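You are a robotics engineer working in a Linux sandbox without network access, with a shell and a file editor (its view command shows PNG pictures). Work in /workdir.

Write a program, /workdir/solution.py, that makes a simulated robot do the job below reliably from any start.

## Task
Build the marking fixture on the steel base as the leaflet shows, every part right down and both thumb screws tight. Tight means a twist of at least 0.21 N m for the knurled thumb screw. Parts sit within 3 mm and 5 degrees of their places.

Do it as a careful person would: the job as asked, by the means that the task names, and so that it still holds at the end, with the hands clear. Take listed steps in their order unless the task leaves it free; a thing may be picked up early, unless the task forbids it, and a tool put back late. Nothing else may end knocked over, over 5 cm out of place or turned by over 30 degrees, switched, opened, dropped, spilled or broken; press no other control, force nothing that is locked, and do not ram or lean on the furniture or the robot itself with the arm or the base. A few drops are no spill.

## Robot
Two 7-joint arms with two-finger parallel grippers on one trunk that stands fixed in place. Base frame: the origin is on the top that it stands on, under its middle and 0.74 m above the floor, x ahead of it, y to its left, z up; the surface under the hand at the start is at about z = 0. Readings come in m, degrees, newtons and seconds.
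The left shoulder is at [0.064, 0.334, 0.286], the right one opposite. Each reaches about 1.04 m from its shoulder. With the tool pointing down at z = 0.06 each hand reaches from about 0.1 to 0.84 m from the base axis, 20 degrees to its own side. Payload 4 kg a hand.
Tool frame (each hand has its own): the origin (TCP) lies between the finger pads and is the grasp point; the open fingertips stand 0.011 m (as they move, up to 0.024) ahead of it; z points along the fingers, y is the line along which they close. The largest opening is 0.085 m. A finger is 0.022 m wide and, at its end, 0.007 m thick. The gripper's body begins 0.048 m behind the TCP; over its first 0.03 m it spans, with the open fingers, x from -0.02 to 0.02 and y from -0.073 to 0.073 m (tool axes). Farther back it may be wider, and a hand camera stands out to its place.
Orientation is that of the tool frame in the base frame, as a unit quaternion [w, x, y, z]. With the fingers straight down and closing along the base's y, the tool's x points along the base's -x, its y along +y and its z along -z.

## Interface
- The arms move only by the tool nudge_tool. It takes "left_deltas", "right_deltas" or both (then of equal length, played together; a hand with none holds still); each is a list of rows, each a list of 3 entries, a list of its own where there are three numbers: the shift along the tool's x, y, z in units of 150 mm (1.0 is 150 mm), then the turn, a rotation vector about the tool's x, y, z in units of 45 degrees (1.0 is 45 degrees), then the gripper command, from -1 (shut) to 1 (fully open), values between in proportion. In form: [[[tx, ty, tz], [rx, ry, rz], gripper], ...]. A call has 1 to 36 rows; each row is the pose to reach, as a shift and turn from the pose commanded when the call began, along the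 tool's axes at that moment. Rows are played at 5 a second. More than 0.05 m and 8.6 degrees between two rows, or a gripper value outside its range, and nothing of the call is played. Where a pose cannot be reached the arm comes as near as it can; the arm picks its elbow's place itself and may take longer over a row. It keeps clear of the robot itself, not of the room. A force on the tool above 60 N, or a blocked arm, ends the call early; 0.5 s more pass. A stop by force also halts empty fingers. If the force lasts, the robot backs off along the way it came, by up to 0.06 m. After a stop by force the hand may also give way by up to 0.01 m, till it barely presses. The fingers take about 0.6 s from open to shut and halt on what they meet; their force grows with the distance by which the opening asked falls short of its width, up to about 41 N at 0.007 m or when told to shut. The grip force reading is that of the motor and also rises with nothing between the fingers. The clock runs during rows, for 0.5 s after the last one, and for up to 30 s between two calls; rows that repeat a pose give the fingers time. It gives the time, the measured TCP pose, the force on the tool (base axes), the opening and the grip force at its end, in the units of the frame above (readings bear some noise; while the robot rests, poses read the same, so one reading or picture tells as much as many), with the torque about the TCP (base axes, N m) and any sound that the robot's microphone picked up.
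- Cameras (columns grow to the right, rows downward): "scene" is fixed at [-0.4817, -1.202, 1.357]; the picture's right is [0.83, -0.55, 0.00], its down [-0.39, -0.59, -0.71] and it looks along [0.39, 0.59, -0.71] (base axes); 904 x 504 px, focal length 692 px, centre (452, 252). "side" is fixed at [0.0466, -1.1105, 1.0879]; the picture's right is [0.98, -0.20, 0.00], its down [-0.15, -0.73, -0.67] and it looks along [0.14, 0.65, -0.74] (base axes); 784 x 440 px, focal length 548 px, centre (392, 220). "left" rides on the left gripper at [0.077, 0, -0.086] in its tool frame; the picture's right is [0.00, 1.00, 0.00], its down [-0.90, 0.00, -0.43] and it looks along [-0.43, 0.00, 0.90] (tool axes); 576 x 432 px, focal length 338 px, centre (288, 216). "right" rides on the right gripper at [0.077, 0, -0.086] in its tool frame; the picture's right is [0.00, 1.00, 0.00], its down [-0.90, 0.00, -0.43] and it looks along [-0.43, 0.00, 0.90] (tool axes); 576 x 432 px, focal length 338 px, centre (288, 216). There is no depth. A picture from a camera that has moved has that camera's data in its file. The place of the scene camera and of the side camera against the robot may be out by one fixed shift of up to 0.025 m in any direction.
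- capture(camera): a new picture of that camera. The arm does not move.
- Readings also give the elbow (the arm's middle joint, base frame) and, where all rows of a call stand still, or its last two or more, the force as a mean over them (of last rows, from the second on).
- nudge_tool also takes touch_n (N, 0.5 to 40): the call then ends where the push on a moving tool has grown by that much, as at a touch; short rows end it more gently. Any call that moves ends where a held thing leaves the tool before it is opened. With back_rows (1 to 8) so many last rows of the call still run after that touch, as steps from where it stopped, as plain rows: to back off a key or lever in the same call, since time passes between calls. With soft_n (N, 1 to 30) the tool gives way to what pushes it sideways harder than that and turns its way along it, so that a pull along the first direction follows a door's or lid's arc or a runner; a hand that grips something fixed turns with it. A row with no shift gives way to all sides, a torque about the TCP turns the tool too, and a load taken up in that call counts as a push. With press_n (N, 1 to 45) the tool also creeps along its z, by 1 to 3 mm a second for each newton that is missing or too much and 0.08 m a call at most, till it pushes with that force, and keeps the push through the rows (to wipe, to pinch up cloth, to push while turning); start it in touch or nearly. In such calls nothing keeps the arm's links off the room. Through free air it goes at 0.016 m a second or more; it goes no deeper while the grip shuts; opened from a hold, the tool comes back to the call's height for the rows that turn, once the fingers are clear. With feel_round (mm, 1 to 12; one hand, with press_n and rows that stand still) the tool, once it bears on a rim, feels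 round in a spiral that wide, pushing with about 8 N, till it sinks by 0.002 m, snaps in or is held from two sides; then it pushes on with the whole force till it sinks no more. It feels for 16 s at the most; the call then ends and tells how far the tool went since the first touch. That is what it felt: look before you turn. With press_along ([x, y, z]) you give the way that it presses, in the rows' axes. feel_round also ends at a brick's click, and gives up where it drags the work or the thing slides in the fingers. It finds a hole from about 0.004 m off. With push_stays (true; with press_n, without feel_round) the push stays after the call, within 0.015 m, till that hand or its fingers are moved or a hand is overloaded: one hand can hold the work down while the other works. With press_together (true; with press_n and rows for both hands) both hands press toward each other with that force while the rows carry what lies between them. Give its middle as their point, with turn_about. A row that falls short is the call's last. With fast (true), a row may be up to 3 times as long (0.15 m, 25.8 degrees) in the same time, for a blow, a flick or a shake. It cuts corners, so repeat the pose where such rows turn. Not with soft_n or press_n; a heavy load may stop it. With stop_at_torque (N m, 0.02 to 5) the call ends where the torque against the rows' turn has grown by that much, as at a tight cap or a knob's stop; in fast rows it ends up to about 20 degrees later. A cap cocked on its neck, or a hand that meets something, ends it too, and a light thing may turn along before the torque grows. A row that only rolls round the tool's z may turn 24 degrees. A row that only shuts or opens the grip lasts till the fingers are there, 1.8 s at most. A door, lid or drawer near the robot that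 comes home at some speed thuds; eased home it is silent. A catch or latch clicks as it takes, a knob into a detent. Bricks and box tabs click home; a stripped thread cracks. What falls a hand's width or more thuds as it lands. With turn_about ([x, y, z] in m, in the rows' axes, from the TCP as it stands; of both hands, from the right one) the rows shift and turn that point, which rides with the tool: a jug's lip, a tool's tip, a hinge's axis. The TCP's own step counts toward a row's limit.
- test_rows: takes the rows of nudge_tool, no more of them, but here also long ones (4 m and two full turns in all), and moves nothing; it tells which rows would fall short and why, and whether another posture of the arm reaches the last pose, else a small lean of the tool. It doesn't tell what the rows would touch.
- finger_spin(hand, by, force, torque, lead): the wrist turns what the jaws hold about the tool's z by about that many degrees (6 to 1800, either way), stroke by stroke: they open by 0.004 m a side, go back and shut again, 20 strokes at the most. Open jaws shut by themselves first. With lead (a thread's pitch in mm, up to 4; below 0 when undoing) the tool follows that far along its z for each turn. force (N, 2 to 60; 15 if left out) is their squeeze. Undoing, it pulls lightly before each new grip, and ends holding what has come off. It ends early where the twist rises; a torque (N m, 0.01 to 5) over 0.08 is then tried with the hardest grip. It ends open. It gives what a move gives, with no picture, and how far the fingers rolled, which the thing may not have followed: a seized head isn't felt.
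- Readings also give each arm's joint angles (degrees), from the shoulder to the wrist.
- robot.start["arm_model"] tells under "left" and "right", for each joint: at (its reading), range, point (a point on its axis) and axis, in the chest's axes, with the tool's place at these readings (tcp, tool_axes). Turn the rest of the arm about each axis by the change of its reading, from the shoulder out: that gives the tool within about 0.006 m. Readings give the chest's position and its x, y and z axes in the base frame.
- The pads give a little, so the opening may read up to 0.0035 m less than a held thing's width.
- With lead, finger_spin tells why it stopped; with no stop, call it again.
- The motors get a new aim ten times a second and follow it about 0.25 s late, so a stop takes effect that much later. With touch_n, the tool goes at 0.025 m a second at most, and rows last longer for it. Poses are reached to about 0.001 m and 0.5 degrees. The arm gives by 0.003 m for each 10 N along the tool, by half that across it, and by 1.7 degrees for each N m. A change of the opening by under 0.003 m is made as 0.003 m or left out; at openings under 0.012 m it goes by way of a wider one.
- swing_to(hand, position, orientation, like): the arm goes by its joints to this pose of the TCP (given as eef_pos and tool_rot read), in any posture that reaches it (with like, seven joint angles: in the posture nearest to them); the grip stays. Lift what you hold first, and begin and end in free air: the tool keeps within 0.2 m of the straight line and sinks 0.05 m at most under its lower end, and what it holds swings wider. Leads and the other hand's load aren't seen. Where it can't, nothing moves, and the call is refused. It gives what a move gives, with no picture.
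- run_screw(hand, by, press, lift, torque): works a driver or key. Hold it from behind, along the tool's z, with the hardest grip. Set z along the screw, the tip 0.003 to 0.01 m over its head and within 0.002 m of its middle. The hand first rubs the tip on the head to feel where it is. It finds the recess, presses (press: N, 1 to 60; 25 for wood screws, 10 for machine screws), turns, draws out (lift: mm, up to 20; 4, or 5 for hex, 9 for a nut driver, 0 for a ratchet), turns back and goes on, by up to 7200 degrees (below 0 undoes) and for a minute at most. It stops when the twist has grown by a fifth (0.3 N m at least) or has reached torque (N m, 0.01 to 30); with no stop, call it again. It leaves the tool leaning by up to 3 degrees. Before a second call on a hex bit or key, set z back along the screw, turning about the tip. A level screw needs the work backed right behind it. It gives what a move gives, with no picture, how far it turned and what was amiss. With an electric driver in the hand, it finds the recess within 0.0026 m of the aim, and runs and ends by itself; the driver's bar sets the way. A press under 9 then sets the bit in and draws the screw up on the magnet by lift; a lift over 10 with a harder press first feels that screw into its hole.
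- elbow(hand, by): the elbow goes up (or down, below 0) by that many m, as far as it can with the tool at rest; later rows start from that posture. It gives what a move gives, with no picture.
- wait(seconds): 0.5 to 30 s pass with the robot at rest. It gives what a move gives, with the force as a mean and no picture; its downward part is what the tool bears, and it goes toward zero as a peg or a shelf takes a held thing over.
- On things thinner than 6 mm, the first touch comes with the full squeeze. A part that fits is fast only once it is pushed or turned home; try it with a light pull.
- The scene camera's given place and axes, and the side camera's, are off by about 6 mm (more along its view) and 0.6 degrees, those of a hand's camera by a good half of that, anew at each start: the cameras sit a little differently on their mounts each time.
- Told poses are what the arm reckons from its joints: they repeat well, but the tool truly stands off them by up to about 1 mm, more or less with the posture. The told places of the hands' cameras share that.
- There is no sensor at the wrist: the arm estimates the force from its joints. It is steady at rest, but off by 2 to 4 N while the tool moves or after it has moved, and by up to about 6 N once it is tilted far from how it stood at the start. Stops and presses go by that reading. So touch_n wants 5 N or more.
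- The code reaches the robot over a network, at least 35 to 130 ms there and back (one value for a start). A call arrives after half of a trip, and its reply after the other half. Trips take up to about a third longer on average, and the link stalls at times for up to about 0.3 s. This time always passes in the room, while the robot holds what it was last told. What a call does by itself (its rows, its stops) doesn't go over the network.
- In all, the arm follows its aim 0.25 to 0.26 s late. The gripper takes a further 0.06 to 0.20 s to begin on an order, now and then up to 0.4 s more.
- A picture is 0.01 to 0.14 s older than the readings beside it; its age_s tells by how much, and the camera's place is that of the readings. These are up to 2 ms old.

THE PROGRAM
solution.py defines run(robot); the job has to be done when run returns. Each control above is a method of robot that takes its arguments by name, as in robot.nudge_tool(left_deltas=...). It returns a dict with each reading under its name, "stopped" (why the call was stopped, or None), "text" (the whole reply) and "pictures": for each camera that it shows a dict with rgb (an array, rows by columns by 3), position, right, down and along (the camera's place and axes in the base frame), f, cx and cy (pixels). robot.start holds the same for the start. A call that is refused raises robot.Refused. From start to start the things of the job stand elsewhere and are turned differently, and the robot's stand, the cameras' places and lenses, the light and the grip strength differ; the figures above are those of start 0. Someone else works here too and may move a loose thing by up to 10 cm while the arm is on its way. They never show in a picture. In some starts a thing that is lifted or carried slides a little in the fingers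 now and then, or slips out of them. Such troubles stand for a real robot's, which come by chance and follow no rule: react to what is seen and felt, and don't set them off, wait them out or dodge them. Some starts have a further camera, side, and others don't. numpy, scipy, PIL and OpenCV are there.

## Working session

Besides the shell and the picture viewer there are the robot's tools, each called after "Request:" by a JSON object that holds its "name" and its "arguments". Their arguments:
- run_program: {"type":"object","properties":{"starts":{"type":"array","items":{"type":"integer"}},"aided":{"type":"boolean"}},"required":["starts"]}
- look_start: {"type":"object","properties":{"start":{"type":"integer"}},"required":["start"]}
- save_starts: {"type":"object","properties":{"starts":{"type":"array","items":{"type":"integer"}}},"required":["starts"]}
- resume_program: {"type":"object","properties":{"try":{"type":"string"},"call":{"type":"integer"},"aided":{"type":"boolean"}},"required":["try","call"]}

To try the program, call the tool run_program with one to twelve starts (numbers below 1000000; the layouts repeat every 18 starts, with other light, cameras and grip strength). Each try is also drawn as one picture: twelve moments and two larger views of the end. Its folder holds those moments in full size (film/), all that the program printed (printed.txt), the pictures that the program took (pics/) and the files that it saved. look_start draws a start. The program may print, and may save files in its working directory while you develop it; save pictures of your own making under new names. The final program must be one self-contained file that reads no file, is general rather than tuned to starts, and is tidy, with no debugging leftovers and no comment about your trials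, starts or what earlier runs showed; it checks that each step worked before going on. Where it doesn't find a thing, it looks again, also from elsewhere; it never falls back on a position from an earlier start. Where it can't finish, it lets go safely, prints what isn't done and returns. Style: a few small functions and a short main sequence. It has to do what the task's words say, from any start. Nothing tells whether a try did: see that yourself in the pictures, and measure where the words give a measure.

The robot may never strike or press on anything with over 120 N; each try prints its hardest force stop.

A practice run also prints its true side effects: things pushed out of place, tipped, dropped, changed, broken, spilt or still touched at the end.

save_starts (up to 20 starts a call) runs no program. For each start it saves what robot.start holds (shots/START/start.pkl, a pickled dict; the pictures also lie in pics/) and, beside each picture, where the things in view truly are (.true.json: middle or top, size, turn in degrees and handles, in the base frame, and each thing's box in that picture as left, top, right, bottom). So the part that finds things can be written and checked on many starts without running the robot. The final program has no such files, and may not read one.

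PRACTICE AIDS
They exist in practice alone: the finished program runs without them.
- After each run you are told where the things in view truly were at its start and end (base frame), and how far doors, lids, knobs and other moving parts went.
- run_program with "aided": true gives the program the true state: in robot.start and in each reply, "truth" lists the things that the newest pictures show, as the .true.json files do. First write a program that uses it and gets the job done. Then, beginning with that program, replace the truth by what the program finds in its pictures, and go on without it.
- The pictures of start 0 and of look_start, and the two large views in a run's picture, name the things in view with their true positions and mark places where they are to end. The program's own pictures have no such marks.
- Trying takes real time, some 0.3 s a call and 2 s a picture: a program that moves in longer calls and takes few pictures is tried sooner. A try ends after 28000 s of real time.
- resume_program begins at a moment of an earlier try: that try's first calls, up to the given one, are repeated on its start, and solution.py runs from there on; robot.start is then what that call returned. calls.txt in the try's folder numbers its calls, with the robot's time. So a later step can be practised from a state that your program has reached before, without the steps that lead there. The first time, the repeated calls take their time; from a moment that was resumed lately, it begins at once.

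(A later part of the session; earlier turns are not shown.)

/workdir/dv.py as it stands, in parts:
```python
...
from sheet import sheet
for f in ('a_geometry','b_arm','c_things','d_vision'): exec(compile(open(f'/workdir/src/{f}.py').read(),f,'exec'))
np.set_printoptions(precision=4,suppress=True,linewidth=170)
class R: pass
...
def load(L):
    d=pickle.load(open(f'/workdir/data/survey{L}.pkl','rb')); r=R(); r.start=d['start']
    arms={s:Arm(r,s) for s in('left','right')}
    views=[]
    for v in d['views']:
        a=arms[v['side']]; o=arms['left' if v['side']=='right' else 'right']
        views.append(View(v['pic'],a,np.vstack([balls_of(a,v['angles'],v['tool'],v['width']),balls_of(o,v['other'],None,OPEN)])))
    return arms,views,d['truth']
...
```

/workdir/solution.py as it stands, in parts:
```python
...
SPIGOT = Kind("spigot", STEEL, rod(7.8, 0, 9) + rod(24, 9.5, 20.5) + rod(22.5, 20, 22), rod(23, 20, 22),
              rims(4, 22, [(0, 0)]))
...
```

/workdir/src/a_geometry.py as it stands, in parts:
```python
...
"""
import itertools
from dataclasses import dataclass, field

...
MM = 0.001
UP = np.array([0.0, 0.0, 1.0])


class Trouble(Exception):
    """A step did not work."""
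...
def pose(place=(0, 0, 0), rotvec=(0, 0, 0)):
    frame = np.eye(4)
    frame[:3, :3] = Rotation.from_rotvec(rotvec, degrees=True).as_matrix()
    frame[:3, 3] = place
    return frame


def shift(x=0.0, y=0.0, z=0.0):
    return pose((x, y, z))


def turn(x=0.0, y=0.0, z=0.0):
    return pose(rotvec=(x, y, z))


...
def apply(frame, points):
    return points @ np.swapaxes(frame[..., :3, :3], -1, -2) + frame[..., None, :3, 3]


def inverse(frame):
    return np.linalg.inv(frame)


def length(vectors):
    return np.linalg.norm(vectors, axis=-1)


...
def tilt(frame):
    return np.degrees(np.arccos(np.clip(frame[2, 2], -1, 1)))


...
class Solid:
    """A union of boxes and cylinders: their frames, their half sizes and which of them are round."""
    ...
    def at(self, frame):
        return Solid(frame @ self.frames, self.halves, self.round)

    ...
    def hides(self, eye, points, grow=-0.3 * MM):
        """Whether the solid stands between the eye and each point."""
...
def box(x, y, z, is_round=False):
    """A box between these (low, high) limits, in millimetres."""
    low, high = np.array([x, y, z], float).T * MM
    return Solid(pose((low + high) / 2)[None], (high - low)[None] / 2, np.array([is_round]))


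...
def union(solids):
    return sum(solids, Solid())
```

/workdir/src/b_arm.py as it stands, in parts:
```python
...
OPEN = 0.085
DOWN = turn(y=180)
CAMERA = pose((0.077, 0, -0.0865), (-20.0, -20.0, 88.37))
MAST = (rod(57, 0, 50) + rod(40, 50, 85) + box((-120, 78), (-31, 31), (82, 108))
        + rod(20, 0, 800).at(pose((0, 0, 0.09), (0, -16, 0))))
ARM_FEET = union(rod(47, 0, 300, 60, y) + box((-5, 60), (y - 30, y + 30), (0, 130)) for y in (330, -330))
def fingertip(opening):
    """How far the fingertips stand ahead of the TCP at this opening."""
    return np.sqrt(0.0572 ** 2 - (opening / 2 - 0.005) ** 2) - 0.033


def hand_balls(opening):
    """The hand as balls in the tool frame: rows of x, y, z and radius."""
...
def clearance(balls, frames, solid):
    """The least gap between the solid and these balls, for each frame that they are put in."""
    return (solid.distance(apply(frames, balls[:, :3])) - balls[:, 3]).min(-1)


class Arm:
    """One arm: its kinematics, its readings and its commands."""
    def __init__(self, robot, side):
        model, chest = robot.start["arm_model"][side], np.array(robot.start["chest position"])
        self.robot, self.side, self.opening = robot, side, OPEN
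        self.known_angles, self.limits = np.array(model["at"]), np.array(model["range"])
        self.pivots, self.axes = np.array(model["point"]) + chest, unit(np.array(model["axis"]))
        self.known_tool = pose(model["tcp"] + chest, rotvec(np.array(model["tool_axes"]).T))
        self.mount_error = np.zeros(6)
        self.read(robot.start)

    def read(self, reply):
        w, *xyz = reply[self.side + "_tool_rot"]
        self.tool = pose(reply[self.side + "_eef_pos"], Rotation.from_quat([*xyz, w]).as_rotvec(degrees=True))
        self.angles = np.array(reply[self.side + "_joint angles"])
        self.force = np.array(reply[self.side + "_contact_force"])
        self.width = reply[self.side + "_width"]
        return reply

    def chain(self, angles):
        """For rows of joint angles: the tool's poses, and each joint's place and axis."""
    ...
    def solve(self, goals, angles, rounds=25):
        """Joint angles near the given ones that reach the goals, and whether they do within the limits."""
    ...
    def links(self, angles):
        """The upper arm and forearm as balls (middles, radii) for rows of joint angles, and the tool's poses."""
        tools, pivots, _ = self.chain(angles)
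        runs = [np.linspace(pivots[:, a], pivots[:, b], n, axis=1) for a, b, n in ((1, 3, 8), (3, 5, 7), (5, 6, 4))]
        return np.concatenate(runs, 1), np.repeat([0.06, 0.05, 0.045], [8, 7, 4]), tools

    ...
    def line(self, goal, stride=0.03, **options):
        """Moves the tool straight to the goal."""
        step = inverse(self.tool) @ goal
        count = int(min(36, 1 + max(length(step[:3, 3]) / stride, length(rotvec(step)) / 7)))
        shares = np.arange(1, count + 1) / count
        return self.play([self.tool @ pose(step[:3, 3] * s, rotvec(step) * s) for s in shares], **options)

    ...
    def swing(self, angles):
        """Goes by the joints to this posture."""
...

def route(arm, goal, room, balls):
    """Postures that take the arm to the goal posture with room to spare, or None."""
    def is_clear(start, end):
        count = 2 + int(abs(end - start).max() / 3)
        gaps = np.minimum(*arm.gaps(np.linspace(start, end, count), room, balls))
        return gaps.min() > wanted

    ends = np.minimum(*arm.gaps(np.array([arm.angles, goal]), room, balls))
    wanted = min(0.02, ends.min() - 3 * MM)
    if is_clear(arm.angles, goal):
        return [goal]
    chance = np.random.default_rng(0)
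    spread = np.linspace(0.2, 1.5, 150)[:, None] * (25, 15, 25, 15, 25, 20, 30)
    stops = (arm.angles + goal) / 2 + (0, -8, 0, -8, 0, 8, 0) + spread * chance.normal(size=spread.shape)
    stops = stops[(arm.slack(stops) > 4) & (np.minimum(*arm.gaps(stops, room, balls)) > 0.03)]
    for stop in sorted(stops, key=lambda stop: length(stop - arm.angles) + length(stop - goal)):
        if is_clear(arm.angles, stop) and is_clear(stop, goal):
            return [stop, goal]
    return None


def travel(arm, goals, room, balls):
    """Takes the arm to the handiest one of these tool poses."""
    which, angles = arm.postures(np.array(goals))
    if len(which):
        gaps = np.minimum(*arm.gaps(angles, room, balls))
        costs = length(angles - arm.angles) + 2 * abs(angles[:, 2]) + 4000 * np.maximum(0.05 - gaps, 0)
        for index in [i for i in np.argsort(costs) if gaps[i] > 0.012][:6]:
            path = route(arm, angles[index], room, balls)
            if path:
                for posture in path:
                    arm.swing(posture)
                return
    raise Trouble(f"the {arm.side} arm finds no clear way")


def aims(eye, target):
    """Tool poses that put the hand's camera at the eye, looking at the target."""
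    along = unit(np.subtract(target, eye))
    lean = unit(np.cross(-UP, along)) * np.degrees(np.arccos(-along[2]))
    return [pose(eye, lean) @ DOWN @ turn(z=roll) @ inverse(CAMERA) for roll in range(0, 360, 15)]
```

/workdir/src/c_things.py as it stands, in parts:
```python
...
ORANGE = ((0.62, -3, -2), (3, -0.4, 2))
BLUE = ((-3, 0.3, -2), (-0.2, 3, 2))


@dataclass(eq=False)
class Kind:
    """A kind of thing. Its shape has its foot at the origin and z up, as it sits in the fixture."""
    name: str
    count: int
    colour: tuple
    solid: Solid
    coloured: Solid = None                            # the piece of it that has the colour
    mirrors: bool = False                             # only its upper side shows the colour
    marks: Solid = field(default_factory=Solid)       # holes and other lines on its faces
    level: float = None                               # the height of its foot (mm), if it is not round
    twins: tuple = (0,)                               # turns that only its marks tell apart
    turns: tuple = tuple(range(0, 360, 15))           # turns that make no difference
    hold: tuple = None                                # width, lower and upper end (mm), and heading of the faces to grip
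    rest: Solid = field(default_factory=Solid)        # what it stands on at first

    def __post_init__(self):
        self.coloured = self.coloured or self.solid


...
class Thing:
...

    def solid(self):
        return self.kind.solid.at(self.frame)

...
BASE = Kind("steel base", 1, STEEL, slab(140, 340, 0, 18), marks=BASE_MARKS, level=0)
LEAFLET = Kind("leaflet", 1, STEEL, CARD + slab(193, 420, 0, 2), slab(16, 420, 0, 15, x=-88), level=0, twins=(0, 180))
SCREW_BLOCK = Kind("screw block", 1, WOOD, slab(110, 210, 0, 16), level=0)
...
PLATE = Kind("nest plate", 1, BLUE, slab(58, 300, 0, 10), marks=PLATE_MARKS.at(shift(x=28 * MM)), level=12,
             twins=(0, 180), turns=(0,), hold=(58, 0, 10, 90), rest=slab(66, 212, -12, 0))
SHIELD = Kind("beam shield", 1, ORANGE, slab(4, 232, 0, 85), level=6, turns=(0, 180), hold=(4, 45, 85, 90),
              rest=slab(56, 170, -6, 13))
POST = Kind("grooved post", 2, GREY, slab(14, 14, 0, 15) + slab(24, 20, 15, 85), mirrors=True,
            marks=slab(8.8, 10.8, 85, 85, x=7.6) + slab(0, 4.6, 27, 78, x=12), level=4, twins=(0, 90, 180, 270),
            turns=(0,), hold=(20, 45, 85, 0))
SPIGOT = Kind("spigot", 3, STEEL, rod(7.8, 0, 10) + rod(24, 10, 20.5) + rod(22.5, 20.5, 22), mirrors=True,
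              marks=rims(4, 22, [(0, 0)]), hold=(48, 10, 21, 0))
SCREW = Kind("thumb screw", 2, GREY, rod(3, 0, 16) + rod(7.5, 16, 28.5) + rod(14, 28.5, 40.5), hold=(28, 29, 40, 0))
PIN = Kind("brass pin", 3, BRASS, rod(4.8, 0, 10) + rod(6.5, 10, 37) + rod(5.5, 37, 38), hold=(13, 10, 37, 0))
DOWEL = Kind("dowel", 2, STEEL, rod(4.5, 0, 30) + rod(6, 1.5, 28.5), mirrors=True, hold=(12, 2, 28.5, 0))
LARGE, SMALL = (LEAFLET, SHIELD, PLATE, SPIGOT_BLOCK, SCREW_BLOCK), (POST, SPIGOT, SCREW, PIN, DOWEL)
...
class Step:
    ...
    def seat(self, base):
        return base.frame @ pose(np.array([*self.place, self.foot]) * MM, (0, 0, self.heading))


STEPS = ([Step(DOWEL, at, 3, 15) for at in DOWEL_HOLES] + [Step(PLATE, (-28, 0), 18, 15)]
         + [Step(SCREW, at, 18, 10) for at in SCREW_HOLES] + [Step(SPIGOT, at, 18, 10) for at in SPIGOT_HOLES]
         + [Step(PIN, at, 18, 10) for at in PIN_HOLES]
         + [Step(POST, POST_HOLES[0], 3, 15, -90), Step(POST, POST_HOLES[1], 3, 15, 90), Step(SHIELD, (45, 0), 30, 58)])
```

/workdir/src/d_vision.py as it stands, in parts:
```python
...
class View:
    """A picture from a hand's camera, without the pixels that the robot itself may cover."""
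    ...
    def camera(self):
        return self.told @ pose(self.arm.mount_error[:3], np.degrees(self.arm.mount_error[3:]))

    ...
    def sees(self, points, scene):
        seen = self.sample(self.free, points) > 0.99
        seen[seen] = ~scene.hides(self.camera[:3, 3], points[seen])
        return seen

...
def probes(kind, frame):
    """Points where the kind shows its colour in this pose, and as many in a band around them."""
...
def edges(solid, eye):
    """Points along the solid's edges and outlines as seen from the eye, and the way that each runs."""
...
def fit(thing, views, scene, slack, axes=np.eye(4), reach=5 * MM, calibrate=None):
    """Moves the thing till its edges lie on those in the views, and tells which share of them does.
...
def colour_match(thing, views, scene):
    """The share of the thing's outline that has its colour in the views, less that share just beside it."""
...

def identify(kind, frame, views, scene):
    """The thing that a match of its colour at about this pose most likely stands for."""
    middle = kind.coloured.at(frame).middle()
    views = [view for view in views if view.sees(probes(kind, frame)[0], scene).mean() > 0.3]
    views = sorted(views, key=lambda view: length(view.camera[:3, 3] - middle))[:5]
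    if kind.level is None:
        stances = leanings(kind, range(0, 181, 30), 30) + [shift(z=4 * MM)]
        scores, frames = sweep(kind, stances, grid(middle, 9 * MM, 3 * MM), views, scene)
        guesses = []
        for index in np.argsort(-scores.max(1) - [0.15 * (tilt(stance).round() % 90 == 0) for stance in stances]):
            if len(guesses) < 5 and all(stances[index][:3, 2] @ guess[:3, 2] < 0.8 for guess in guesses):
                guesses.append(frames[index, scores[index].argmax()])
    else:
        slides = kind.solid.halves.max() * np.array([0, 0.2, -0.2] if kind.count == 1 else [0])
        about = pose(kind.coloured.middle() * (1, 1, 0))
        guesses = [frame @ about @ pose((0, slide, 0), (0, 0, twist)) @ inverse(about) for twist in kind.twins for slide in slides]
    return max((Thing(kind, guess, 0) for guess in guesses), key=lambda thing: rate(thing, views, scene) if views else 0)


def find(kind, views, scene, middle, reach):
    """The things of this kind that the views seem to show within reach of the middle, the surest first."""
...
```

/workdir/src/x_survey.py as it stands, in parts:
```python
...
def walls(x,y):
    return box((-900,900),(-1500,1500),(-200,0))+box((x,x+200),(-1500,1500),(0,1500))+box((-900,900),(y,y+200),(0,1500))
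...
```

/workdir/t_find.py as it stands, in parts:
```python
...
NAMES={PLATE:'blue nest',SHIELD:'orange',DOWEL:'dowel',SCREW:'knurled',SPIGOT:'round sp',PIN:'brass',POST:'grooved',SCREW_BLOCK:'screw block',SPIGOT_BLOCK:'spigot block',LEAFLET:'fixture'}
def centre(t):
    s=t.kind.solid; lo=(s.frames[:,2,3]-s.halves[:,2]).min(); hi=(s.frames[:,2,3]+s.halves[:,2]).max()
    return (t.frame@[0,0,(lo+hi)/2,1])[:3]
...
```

```bash
cd /workdir && mkdir -p old && cp -r src old/src_v1 && python - <<'E'
import re
p='src/c_things.py'; s=open(p).read()
s=s.replace('''    turns: tuple = tuple(range(0, 360, 15))           # turns that make no difference
    hold: tuple = None                                # width, lower and upper end (mm), and heading of the faces to grip
''','''    turns: tuple = SPINS                              # turns that make no difference
    holds: tuple = ()                                 # width, lower and upper end (mm), and heading of the faces to grip
''')
s=s.replace('''BLUE = ((-3, 0.3, -2), (-0.2, 3, 2))
''','''BLUE = ((-3, 0.3, -2), (-0.2, 3, 2))
SPINS = tuple(turn(z=angle) for angle in range(0, 360, 15))
''')
s=s.replace("turns=(0,), hold=(58, 0, 10, 90)","turns=SPINS[:1], holds=((58, 0, 10, 90), (58, 0, 10, 270))")
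s=s.replace("turns=(0, 180), hold=(4, 45, 85, 90)","turns=SPINS[::12], holds=((4, 55, 85, 90),)")
s=s.replace("turns=(0,), hold=(20, 45, 85, 0)","turns=SPINS[:1], holds=((20, 55, 85, 0), (20, 55, 85, 180), (24, 55, 85, 90), (24, 55, 85, 270))")
s=s.replace("hold=(48, 10, 21, 0)","holds=((48, 10, 21, 0),)").replace("hold=(28, 29, 40, 0)","holds=((28, 29, 40, 0),)").replace("hold=(13, 10, 37, 0)","holds=((13, 10, 37, 0),)")
s=s.replace("hold=(12, 2, 28.5, 0))","holds=((12, 2, 29, 0),),\n             turns=SPINS + tuple(pose((0, 0, 0.03), (180, 0, 0)) @ spin for spin in SPINS))")
open(p,'w').write(s)

p='src/b_arm.py'; s=open(p).read()
s=s.replace('''        self.mount_error = np.zeros(6)
''','''        self.mount_error, self.bench_tint = np.zeros(6), np.array([-0.265, -0.16, 4.9])
''')
i=s.index('def route('); j=s.index('def aims(')
s=s[:i]+'''def route(arm, goal, room, balls):
    """Postures that take the arm to the goal posture with room to spare, or None."""
    def gaps(angles):
        return np.minimum(*arm.gaps(angles, room, balls))

    @functools.cache
    def is_clear(start, end):
        count = 2 + int(abs(stops[end] - stops[start]).max() / 3)
        return gaps(np.linspace(stops[start], stops[end], count)).min() > wanted

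    ends = np.array([arm.angles, goal])
    wanted = min(0.02, gaps(ends).min() - 3 * MM)
    raised = arm.solve(shift(z=0.15) @ arm.chain(ends)[0], ends)[0]
    spread = np.linspace(0.2, 1.5, 120)[:, None] * (25, 15, 25, 15, 25, 20, 30)
    stops = np.vstack([ends, raised, raised.mean(0) + spread * CHANCE.normal(size=spread.shape)])
    usable = [i for i in np.nonzero((arm.slack(stops) > 4) & (gaps(stops) > wanted))[0] if i > 1]
    paths = [(0, *first, *middle, *last, 1) for first in ((), (2,)) for last in ((), (3,))
             for middle in [()] + [(i,) for i in usable if i > 3] if set(first + last) <= set(usable)]
    for path in sorted(paths, key=lambda path: length(np.diff(stops[list(path)], axis=0)).sum() + 20 * len(path))[:150]:
        if all(is_clear(*leg) for leg in zip(path, path[1:])):
            return stops[list(path[1:])]
    return None


def travel(arm, postures, room, balls):
    """Takes the arm to the handiest one of these postures that it finds a way to, and tells whether it did."""
    if not len(postures):
        return False
    gaps = np.minimum(*arm.gaps(postures, room, balls))
    costs = length(postures - arm.angles) + 2 * abs(postures[:, 2]) + 4000 * np.maximum(0.05 - gaps, 0)
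    for index in [i for i in np.argsort(costs) if gaps[i] > 0.01][:4]:
        path = route(arm, postures[index], room, balls)
        if path is not None:
            for posture in path:
                arm.swing(posture)
            return True
    return False


'''+s[j:]
s=s.replace('''    return [pose(eye, lean) @ DOWN @ turn(z=roll) @ inverse(CAMERA) for roll in range(0, 360, 15)]''','''    return np.array([pose(eye, lean) @ DOWN @ turn(z=roll) @ inverse(CAMERA) for roll in range(0, 360, 15)])''')
s=s.replace('''    def solid(self):
        """The arm as it stands''','''    def balls(self):
        """The arm and its hand as they stand, as balls."""
        (middles,), radii, _ = self.links(self.angles[None])
        hand = hand_balls(self.width)
        return np.vstack([np.c_[middles, radii], np.c_[apply(self.tool, hand[:, :3]), hand[:, 3]]])

    def solid(self):
        """The arm as it stands''')
open(p,'w').write(s)
p='src/a_geometry.py'; s=open(p).read()
s=s.replace('import itertools\n','import functools\nimport itertools\n').replace('''UP = np.array([0.0, 0.0, 1.0])
''','''UP = np.array([0.0, 0.0, 1.0])
CHANCE = np.random.default_rng(0)
''')
open(p,'w').write(s)
E
cat > src/e_bench.py <<'E'
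# ---------------------------------------------------------------- the bench

LOFT = 0.115
SURE = 0.55
WALLS = box((505, 700), (-1500, 800), (0, 1500)) + box((-900, 700), (600, 800), (0, 1500))
TOP = box((-900, 900), (-1500, 1500), (-200, 0))
CLUTTER = TOP.at(shift(z=0.095))
SIGHTS = ((0.3, 0.42), (0.05, 0.47), (-0.17, 0.45), (0.05, 0.27), (-0.13, 0.13), (0.15, 0.12))


class Bench:
    """What is known of the things on the bench, and the looking that keeps it up to date."""

    def __init__(self, robot):
        self.robot, self.arms, self.things, self.rests = robot, [Arm(robot, "left"), Arm(robot, "right")], [], {}
        self.middle, self.walls = np.array([0.25, 0, 0]), WALLS.at(shift(0.17, -0.17))
        self.unseen, self.bases, self.at_work = box((380, 900), (-500, 500), (0, 280)), {}, set(self.arms)

    def loose(self, kind):
        return [thing for thing in self.things if thing.kind is kind and not thing.mounted]

    def scene(self, *but, least=SURE):
        """All that may hide a thing."""
        things = [thing.solid() for thing in self.things if thing not in but and thing.rating >= least]
        return union([MAST, ARM_FEET, self.walls, *self.rests.values(), *things])

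    def room(self, *but):
        """All that an arm may run into, but for the other arm."""
        things = [thing.solid() for thing in self.things if thing not in but]
        return union([MAST, TOP, self.walls, self.unseen, *self.rests.values(), *things])

    def go(self, arm, postures, load=None):
        """Takes the arm to one of these postures, high over the bench, and tells whether it found a way."""
        other, = set(self.arms) - {arm}
        balls = load.balls() if load else hand_balls(arm.width)
        return travel(arm, postures, self.room() + CLUTTER + other.solid(), balls)

    def park(self, arm):
        side = 1 if arm.side == "left" else -1
        for x, y in ((0.03, 0.4), (0.1, 0.35), (0, 0.3)):
            eye = self.middle + (x, side * y, 0.45)
            if arm not in self.at_work or self.go(arm, arm.postures(aims(eye, eye - UP + (0.01, 0, 0)))[1]):
                return self.at_work.discard(arm)
        raise Trouble(f"the {arm.side} arm cannot get out of the way")

    def employ(self, arm):
        """Gets the other arm out of this one's way."""
        self.park(*set(self.arms) - {arm})
        self.at_work.add(arm)

    def view(self, arm):
        arm.read(self.robot.wait(seconds=0.5))
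        picture = self.robot.capture(camera=arm.side)["pictures"][arm.side]
        return View(picture, arm, np.vstack([each.balls() for each in self.arms]))

    def look(self, arm, target, distance, lean, count, rolls=slice(None)):
        """Up to so many views of the target, from different sides."""
        self.employ(arm)
        if arm.opening < OPEN:
            arm.grip(OPEN)
        headings = CHANCE.uniform(0, 360) + 137.5 * np.arange(12)
        ways = [(turn(z=heading) @ turn(y=lean * share))[:3, 2] for share in (1, 0.4) for heading in headings]
        spots = target + 0.04 * np.array(ways) * (1, 1, 0)
        scene, views, taken = self.scene(*[t for t in self.things if length(t.middle() - target) < 0.02]), [], []
        for way in sorted(ways, key=lambda way: round(3 * scene.hides(target + distance * way, spots).mean())):
            if len(views) < count and all(length(way - other) > np.radians(0.8 * lean) for other in taken):
                if self.go(arm, arm.postures(aims(target + distance * way, target)[rolls])[1]):
                    views.append(self.view(arm))
                    taken.append(way)
        return views

    def overview(self):
        views = []
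        for arm, side in zip(self.arms, (1, -1)):
            for x, y in SIGHTS:
                views += self.look(arm, self.middle + (x, side * y, 0), 0.44, 15, 1)
        return views

    def search(self, kind, views):
        """Looks for things of this kind in the views, in place of those that are missing or in doubt."""
        known = self.loose(kind)
        wanted = kind.count - sum(thing.mounted for thing in self.things if thing.kind is kind)
        if sum(thing.rating >= SURE for thing in known) >= wanted:
            return
        offset, reach = REGIONS.get(kind, ((0.08, 0), (0.415, 0.59)))
        found = find(kind, views, self.scene(), self.middle[:2] + offset, reach)
        known = [old for old in known if all(length(old.middle() - new.middle()) > 0.015 for new in found)]
        self.things = [thing for thing in self.things if thing.kind is not kind or thing.mounted]
        self.things += sorted(known + found, key=lambda thing: -thing.rating)[:wanted]

    def update(self, views):
        """Doubts the things that the views do not show where they were, and looks for them anew."""
        for thing in [thing for thing in self.things if not thing.mounted]:
            scene = self.scene(thing)
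            if witnesses(thing, views, scene, 0.6):
                thing.rating = confirm(thing, views, scene)
        for kind in LARGE + SMALL:
            self.search(kind, views)
            for thing in self.loose(kind):
                if len(kind.rest.frames) and thing.rating >= SURE:
                    self.rests[kind] = kind.rest.at(thing.frame)

    def find_base(self):
        """Finds the steel base from above, and with it the walls."""
        views = []
        for arm in self.arms:
            arm.line(shift(z=max(0, 0.34 - arm.tool[2, 3])) @ arm.tool)
        for arm, side in zip(2 * self.arms, (1, -1, 1, -1)):
            views += self.look(arm, self.middle + (0, side * 0.08, 0), 0.46, 10, 1)
            found = find(BASE, views, self.scene(), (0.28, 0), (0.2, 0.3)) if side < 0 else []
            if found and found[0].rating > 0.4:
                return found[0]
        raise Trouble("the steel base is not to be seen")

    def calibrate(self, arm, base):
        """Finds how the arm's camera is mounted, and where the base is by that arm's reckoning."""
        views = [view for first in range(0, 24, 6) for view in self.look(arm, self.middle, 0.3, 20, 1, slice(first, first + 3))]
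        seen = Thing(BASE, base.frame)
        for reach in (12 * MM, 4 * MM):
            support = fit(seen, views, self.scene(base), (20, 20, 1, 0.1, 0.1, 5), reach=reach, calibrate=arm)
        self.bases[arm] = base.frame = seen.frame
        return len(views) > 2 and support > 0.6

    def survey(self):
        """Finds the base, sets up the cameras on it, and finds all else."""
        base = self.find_base()
        self.middle = base.middle() * (1, 1, 0)
        self.walls, self.unseen = WALLS.at(pose(self.middle)), box((200, 500), (-380, 380), (0, 280)).at(pose(self.middle))
        base.rating, base.mounted, self.things = 1, True, [base]
        views = self.overview()
        self.search(LEAFLET, views)
        if self.loose(LEAFLET):
            self.unseen = Solid()
        for arm in self.arms:
            if not any(self.calibrate(arm, base) for _ in range(3)):
                raise Trouble(f"the {arm.side} camera gives no clear view of the base")
        self.things = [base]
        self.update(views)
E
cat > src/f_grips.py <<'E'
# ---------------------------------------------------------------- choosing a grip

SPARE, BACK = 0.014, 0.07


@dataclass(eq=False)
class Grip:
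    """A way to hold a part: its width between the fingers and its pose in the tool's frame."""
    kind: Kind
    width: float
    held: np.ndarray
    merit: float = 0.0

    def balls(self):
        """The shut hand and the part in it."""
        outline = edges(self.kind.solid, np.ones(3))[0]
        return np.vstack([hand_balls(self.width), np.pad(apply(self.held, outline[::3]), ((0, 0), (0, 1)))])


@dataclass(eq=False)
class Access:
    """How an arm gets at a part: the part's pose, and the postures over it with the open and with the loaded hand."""
    cost: float
    frame: np.ndarray
    empty: np.ndarray
    loaded: np.ndarray


@functools.cache
def grips(kind):
    """The ways to hold this kind, the firmest and straightest first."""
    found = {}
    for (width, low, high, heading), pitch, beyond in itertools.product(kind.holds, range(-75, 76, 15), (4, 9, 14)):
        faces, hand = np.arange(low + 0.5, high)[:, None] * MM * UP, hand_balls(width * MM)
        for height in range(low, high, 2 + (high - low) // 15):
            tips = turn(z=heading) @ shift(z=height * MM) @ DOWN @ turn(y=pitch) @ shift(z=beyond * MM)
            x, _, z = apply(inverse(tips), faces).T / MM
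            contact = (np.clip((10 - abs(x)) / 4, 0, 1) * np.clip(-z / 3, 0, 1) * (z > -36)).sum()
            tool = tips @ shift(z=-fingertip(width * MM))
            if contact > 5 and clearance(hand[hand[:, 3] > 0], tool, kind.solid) > 0:
                merit = np.log(contact) - (pitch / 50) ** 2 - beyond / 200
                found[(tool / MM).round().tobytes()] = Grip(kind, width * MM, inverse(tool), merit)
    return sorted(found.values(), key=lambda grip: -grip.merit)


def lofted(tools, balls):
    """These tool poses, raised till the balls are above all that stands loose on the bench."""
    raised = tools.copy()
    raised[..., 2, 3] += np.maximum(LOFT - (apply(tools, balls[:, :3])[..., 2] - balls[:, 3]).min(-1), 0)
    return raised


def hand_costs(grip, frames, room):
    """For each pose of the part: how near the hand comes to other things, open and shut, there and on its way."""
    tools, shut, wide = frames @ inverse(grip.held), hand_balls(grip.width), hand_balls(grip.width + SPARE)
    for balls in (shut, wide):
        balls[:, 3] += 0.05 * np.maximum(-balls[:, 2], 0)
    costs = np.full(len(tools), np.inf)
    fits = np.nonzero(clearance(shut, tools, TOP) > 1.5 * MM)[0]
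    for balls in (shut, wide):
        fits = fits[clearance(balls, tools[fits], room) > 1.5 * MM]
    tools, hovers = tools[fits], tools[fits] @ shift(z=-BACK)
    coming = [tools @ shift(z=-back) for back in (0.008, 0.025, 0.045)] + [shift(z=up) @ hovers for up in (0, 0.03)]
    going = [shift(z=up) @ tools for up in (0.008, 0.03, 0.06, 0.1)]
    gaps = np.minimum(clearance(wide, np.array(coming), room).min(0), clearance(shut, np.array(going), room).min(0))
    costs[fits] = np.where(gaps > 2 * MM, 2 * np.maximum(1 - gaps / 0.009, 0) ** 2, np.inf)
    return costs


def access(arm, grip, frames, costs, room):
    """The arm's best way to get at the part in one of these poses, or None."""
    frames, costs = (each[np.argsort(costs)[:np.isfinite(costs).sum()]] for each in (frames, costs))
    tools, wide = frames @ inverse(grip.held), hand_balls(grip.width + SPARE)
    which, angles = arm.postures(tools)
    if not len(which):
        return None
    hovers = tools[which] @ shift(z=-BACK)
    ends = [arm.solve(goals, angles, 8) for goals in (lofted(hovers, wide), lofted(tools[which], grip.balls()), hovers)]
    postures = [angles] + [posture for posture, _ in ends]
    gap = np.min([arm.gaps(posture, room, wide[wide[:, 3] > 0.015])[0] for posture in postures], 0)
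    slack = np.min([arm.slack(posture) for posture in postures], 0)
    costs = (costs[which] + np.maximum(1 - gap / 0.05, 0) ** 2 + np.maximum(1 - slack / 25, 0) ** 2
             + (angles[:, 2] / 200) ** 2 + CHANCE.uniform(0, 0.05, len(which)))
    costs[(gap < 0.015) | (slack < 5) | ~np.all([reached for _, reached in ends], 0)] = np.inf
    best = costs.argmin()
    return Access(costs[best], frames[which[best]], ends[0][0][best], ends[1][0][best]) if costs[best] < np.inf else None


def likenesses(kind, frame):
    """All poses that are the same to the part as this one."""
    if len(kind.turns) > 2 and 3 < tilt(frame) < 177:
        frame = frame @ turn(z=np.degrees(np.arctan2(frame[2, 1], frame[2, 0])))
    return frame @ np.array(kind.turns)


def plan_move(bench, part, goal):
    """The arm, the grip and the two accesses that best take the part to the goal, or None."""
    room, best, score = bench.room(part), None, -np.inf
    ends = [likenesses(part.kind, frame) for frame in (part.frame, goal)]
    for grip in grips(part.kind):
        hope, costs = grip.merit - 0.25, []
        for frames in ends:
            if hope > score:
                costs.append(hand_costs(grip, frames, room))
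                hope -= costs[-1].min()
        for arm in bench.arms if hope > score else []:
            pick = access(arm, grip, ends[0], costs[0], room)
            place = pick and access(arm, grip, ends[1], costs[1], room)
            if place and grip.merit - pick.cost - place.cost > score:
                best, score = (arm, grip, pick, place), grip.merit - pick.cost - place.cost
    return best
E
python - <<'E'
p='/workdir/src/d_vision.py'; s=open(p).read()
s=s.replace('''def identify(kind, frame, views, scene):
    """The thing that a match of its colour at about this pose most likely stands for."""
    middle = kind.coloured.at(frame).middle()
    views = [view for view in views if view.sees(probes(kind, frame)[0], scene).mean() > 0.3]
    views = sorted(views, key=lambda view: length(view.camera[:3, 3] - middle))[:5]
''','''def witnesses(thing, views, scene, share):
    """The nearest few views that show at least this share of the thing."""
    points = probes(thing.kind, thing.frame)[0]
    views = [view for view in views if view.sees(points, scene).mean() > share]
    return sorted(views, key=lambda view: length(view.camera[:3, 3] - points.mean(0)))[:5]


def confirm(thing, views, scene):
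    """How well the views show the thing where it is thought to be."""
    trial, views = Thing(thing.kind, thing.frame), witnesses(thing, views, scene, 0.3)
    return (fit(trial, views, scene, (2, 2, 1, 1, 1, 1), reach=3 * MM) + colour_match(trial, views, scene)) / 2 if views else 0


def identify(kind, frame, views, scene):
    """The thing that a match of its colour at about this pose most likely stands for."""
    middle, views = kind.coloured.at(frame).middle(), witnesses(Thing(kind, frame), views, scene, 0.3)
''')
open(p,'w').write(s)
p='/workdir/src/c_things.py'; s=open(p).read()
s=s.replace('''

@dataclass
class Step:''','''REGIONS = {LEAFLET: ((0.3, 0), (0.12, 0.15)), SCREW_BLOCK: ((0.08, -0.3), (0.42, 0.3))}


@dataclass
class Step:''').replace("return base.frame @ pose(","return base @ pose(")
open(p,'w').write(s)
p='/workdir/dv.py'; s=open(p).read()
s=s.replace("('a_geometry','b_arm','c_things','d_vision')","('a_geometry','b_arm','c_things','d_vision','e_bench','f_grips')")
open(p,'w').write(s)
E
cat > t_plan.py <<'E'
from dv import *
from t_find import NAMES,centre
K={k.name:k for k in (BASE,)+LARGE+SMALL}
def true_frame(kind,t):
    s=kind.solid; mid=((s.frames[:,2,3]-s.halves[:,2]).min()+(s.frames[:,2,3]+s.halves[:,2]).max())/2
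    return pose(t['centre'])@turn(z=t['yaw'])@turn(y=t['tilt'])@shift(z=-mid)
def mkbench(L):
    d=pickle.load(open(f'data/survey{L}.pkl','rb')); r=R(); r.start=d['start']; b=Bench(r)
    cl,cr,th=pickle.load(open(f'data/foundb{L}.pkl','rb'))
    b.things=[Thing(K[n],f) for n,f in th]; base=b.things[0]; base.mounted=True
    b.middle=base.middle()*(1,1,0); b.walls=WALLS.at(pose(b.middle)); b.unseen=Solid()
    for t in b.things:
        if len(t.kind.rest.frames): b.rests[t.kind]=t.kind.rest.at(t.frame)
        if t.kind in SMALL and t.kind is not POST:
            tr=[x for x in d['truth'] if x['name'].startswith(NAMES[t.kind])]; k=min(tr,key=lambda k:length(centre(t)-k['centre']))
            if length(centre(t)-k['centre'])>0.02: print('  fix',t.kind.name); k=min(tr,key=lambda k:k['centre'][0])
            if k['tilt']==0: t.frame=true_frame(t.kind,k)
    return b,base
if __name__=='__main__':
  for L in map(int,sys.argv[1:]):
    b,base=mkbench(L); s=f'L{L}'
    for step in STEPS:
        part=b.loose(step.kind)[0]; t0=time.time(); seat=step.seat(base.frame)
        p=plan_move(b,part,seat)
        if p:
            arm,g,pick,place=p; t1,t2=pick.frame@inverse(g.held),place.frame@inverse(g.held)
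            s+=f"\n {step.kind.name[:7]:7} {centre(part).round(2)[:2]} t{tilt(part.frame):.0f} {arm.side[0]} m{g.merit:.2f} c{pick.cost:.2f}/{place.cost:.2f} lean{180-tilt(t1):.0f}/{180-tilt(t2):.0f} tip{(inverse(g.held)@[0,0,fingertip(g.width),1])[2]*1000:.0f} j3 {pick.empty[2]:.0f}/{place.empty[2]:.0f} {time.time()-t0:.1f}s"
        else: s+=f"\n {step.kind.name[:7]:7} {centre(part).round(3)} t{tilt(part.frame):.0f} NONE {time.time()-t0:.1f}s"
        part.frame=seat@shift(z=-0.006*(step.kind is SCREW)); part.mounted=True
    print(s,flush=True)
E
OMP_NUM_THREADS=1 python t_plan.py 5 & OMP_NUM_THREADS=1 python t_plan.py 0; wait
```

```text
L5
 dowel   [ 0.15 -0.29] t0 l m1.61 c0.00/0.01 lean15/15 tip22 j3 -6/0 7.1s
 dowel   [ 0.54 -0.26] t0 r m2.31 c0.00/0.35 lean0/0 tip17 j3 14/-46 2.5s
 nest pl [0.38 0.22] t0 r m1.85 c0.01/0.02 lean0/0 tip2 j3 -5/19 0.7s
 thumb s [ 0.34 -0.5 ] t90 r m2.02 c0.16/0.00 lean60/30 tip26 j3 -47/-6 0.3s
 thumb s [ 0.6  -0.34] t90 r m2.02 c0.07/0.00 lean60/30 tip26 j3 -39/-0 0.3s
 spigot  [0.17 0.36] t0 r m1.99 c0.27/0.00 lean0/0 tip12 j3 3/1 1.7s
 spigot  [0.12 0.22] t0 r m1.99 c0.18/0.00 lean0/0 tip12 j3 -11/-4 1.5s
 spigot  [0.58 0.3 ] t0 l m1.99 c0.00/0.00 lean0/0 tip12 j3 13/2 1.4s
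 brass p [0.48 0.13] t0 r m2.61 c0.01/0.14 lean15/15 tip20 j3 4/19 2.3s
 brass p [0.34 0.29] t0 r m2.61 c0.00/0.13 lean15/15 tip20 j3 -0/-8 2.8s
 brass p [0.44 0.13] t0 l m2.49 c0.00/0.04 lean15/15 tip22 j3 -4/38 3.6s
 grooved [ 0.46 -0.33] t0 r m3.38 c0.04/0.00 lean0/0 tip51 j3 2/-7 0.3s
 grooved [ 0.46 -0.39] t0 r m3.38 c0.02/0.04 lean0/0 tip51 j3 22/-21 0.1s
 beam sh [ 0.36 -0.21] t0 l m3.38 c0.00/0.02 lean0/0 tip51 j3 -2/-10 0.2s
L0
 dowel   [ 0.41 -0.44] t0 r m2.31 c0.00/0.30 lean0/0 tip17 j3 1/-47 2.7s
 dowel   [ 0.38 -0.48] t0 r m1.39 c0.01/0.55 lean30/30 tip23 j3 -1/-34 3.3s
 nest pl [0.28 0.09] t0 l m1.85 c0.17/0.01 lean0/0 tip2 j3 14/-2 0.6s
 thumb s [ 0.44 -0.58] t90 r m0.73 c0.49/0.01 lean30/60 tip25 j3 -5/-4 1.8s
 thumb s [ 0.22 -0.65] t90 r m1.57 c0.09/0.10 lean45/45 tip28 j3 -17/-29 0.7s
 spigot  [0.226 0.387 0.011] t0 NONE 1.6s
 spigot  [0.025 0.191 0.011] t0 NONE 3.5s
 spigot  [0.52 0.17] t0 l m1.99 c0.00/0.00 lean0/0 tip12 j3 5/-4 1.5s
 brass p [0.06 0.07] t0 r m2.61 c0.02/0.41 lean15/15 tip20 j3 1/-36 3.4s
 brass p [0.4 0. ] t0 l m2.61 c0.00/0.16 lean15/15 tip20 j3 -3/-37 4.2s
 brass p [0.23  0.05  0.019] t156 NONE 1.4s
 grooved [ 0.33 -0.48] t0 r m3.38 c0.19/0.05 lean0/0 tip51 j3 -36/14 0.3s
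 grooved [ 0.32 -0.54] t0 r m3.23 c0.01/0.48 lean15/15 tip55 j3 -3/-33 7.4s
 beam sh [ 0.27 -0.39] t0 r m3.23 c0.20/0.11 lean15/15 tip55 j3 -2/-38 1.1s
```

```bash
cd /workdir && cat > /tmp/d.py <<'E'
import sys; sys.path.insert(0,'/workdir')
from t_plan import *
b,base=mkbench(0)
for step in STEPS[:5]:
    part=b.loose(step.kind)[0]; part.frame=step.seat(base.frame); part.mounted=True
for part in b.loose(SPIGOT)[:2]:
    print(part.frame[:3,3]); room=b.room(part); ends=[likenesses(SPIGOT,f) for f in (part.frame,STEPS[5].seat(base.frame))]
    for g in grips(SPIGOT):
        c=[hand_costs(g,e,room) for e in ends]
        r=[[None if x is None else round(x.cost,2) for x in [access(a,g,e,cc,room) for a in b.arms]] for e,cc in zip(ends,c)]
        t=inverse(g.held)
        if np.isfinite(c[0]).any() and (r[0]!=[None,None] or np.isfinite(c[1]).any()): print(f'{g.merit:.2f} lean {180-tilt(t):.0f}',(t@[0,0,fingertip(g.width),1])[:3]*1000,np.isfinite(c[0]).sum(),np.isfinite(c[1]).sum(),r)
print(len(grips(SPIGOT)))
E
OMP_NUM_THREADS=1 python /tmp/d.py
```

```text
[0.226 0.387 0.   ]Traceback (most recent call last):
  File "/tmp/d.py", line 10, in <module>
    r=[[None if x is None else round(x.cost,2) for x in [access(a,g,e,cc,room) for a in b.arms]] for e,cc in zip(ends,c)]
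                                                         ~~~~~~^^^^^^^^^^^^^^^
  File "f_grips", line 74, in access
  File "b_arm", line 88, in postures
  File "b_arm", line 70, in solve
  File "b_arm", line 58, in chain
ValueError: operands could not be broadcast together with shapes (0,) (7,) 
```

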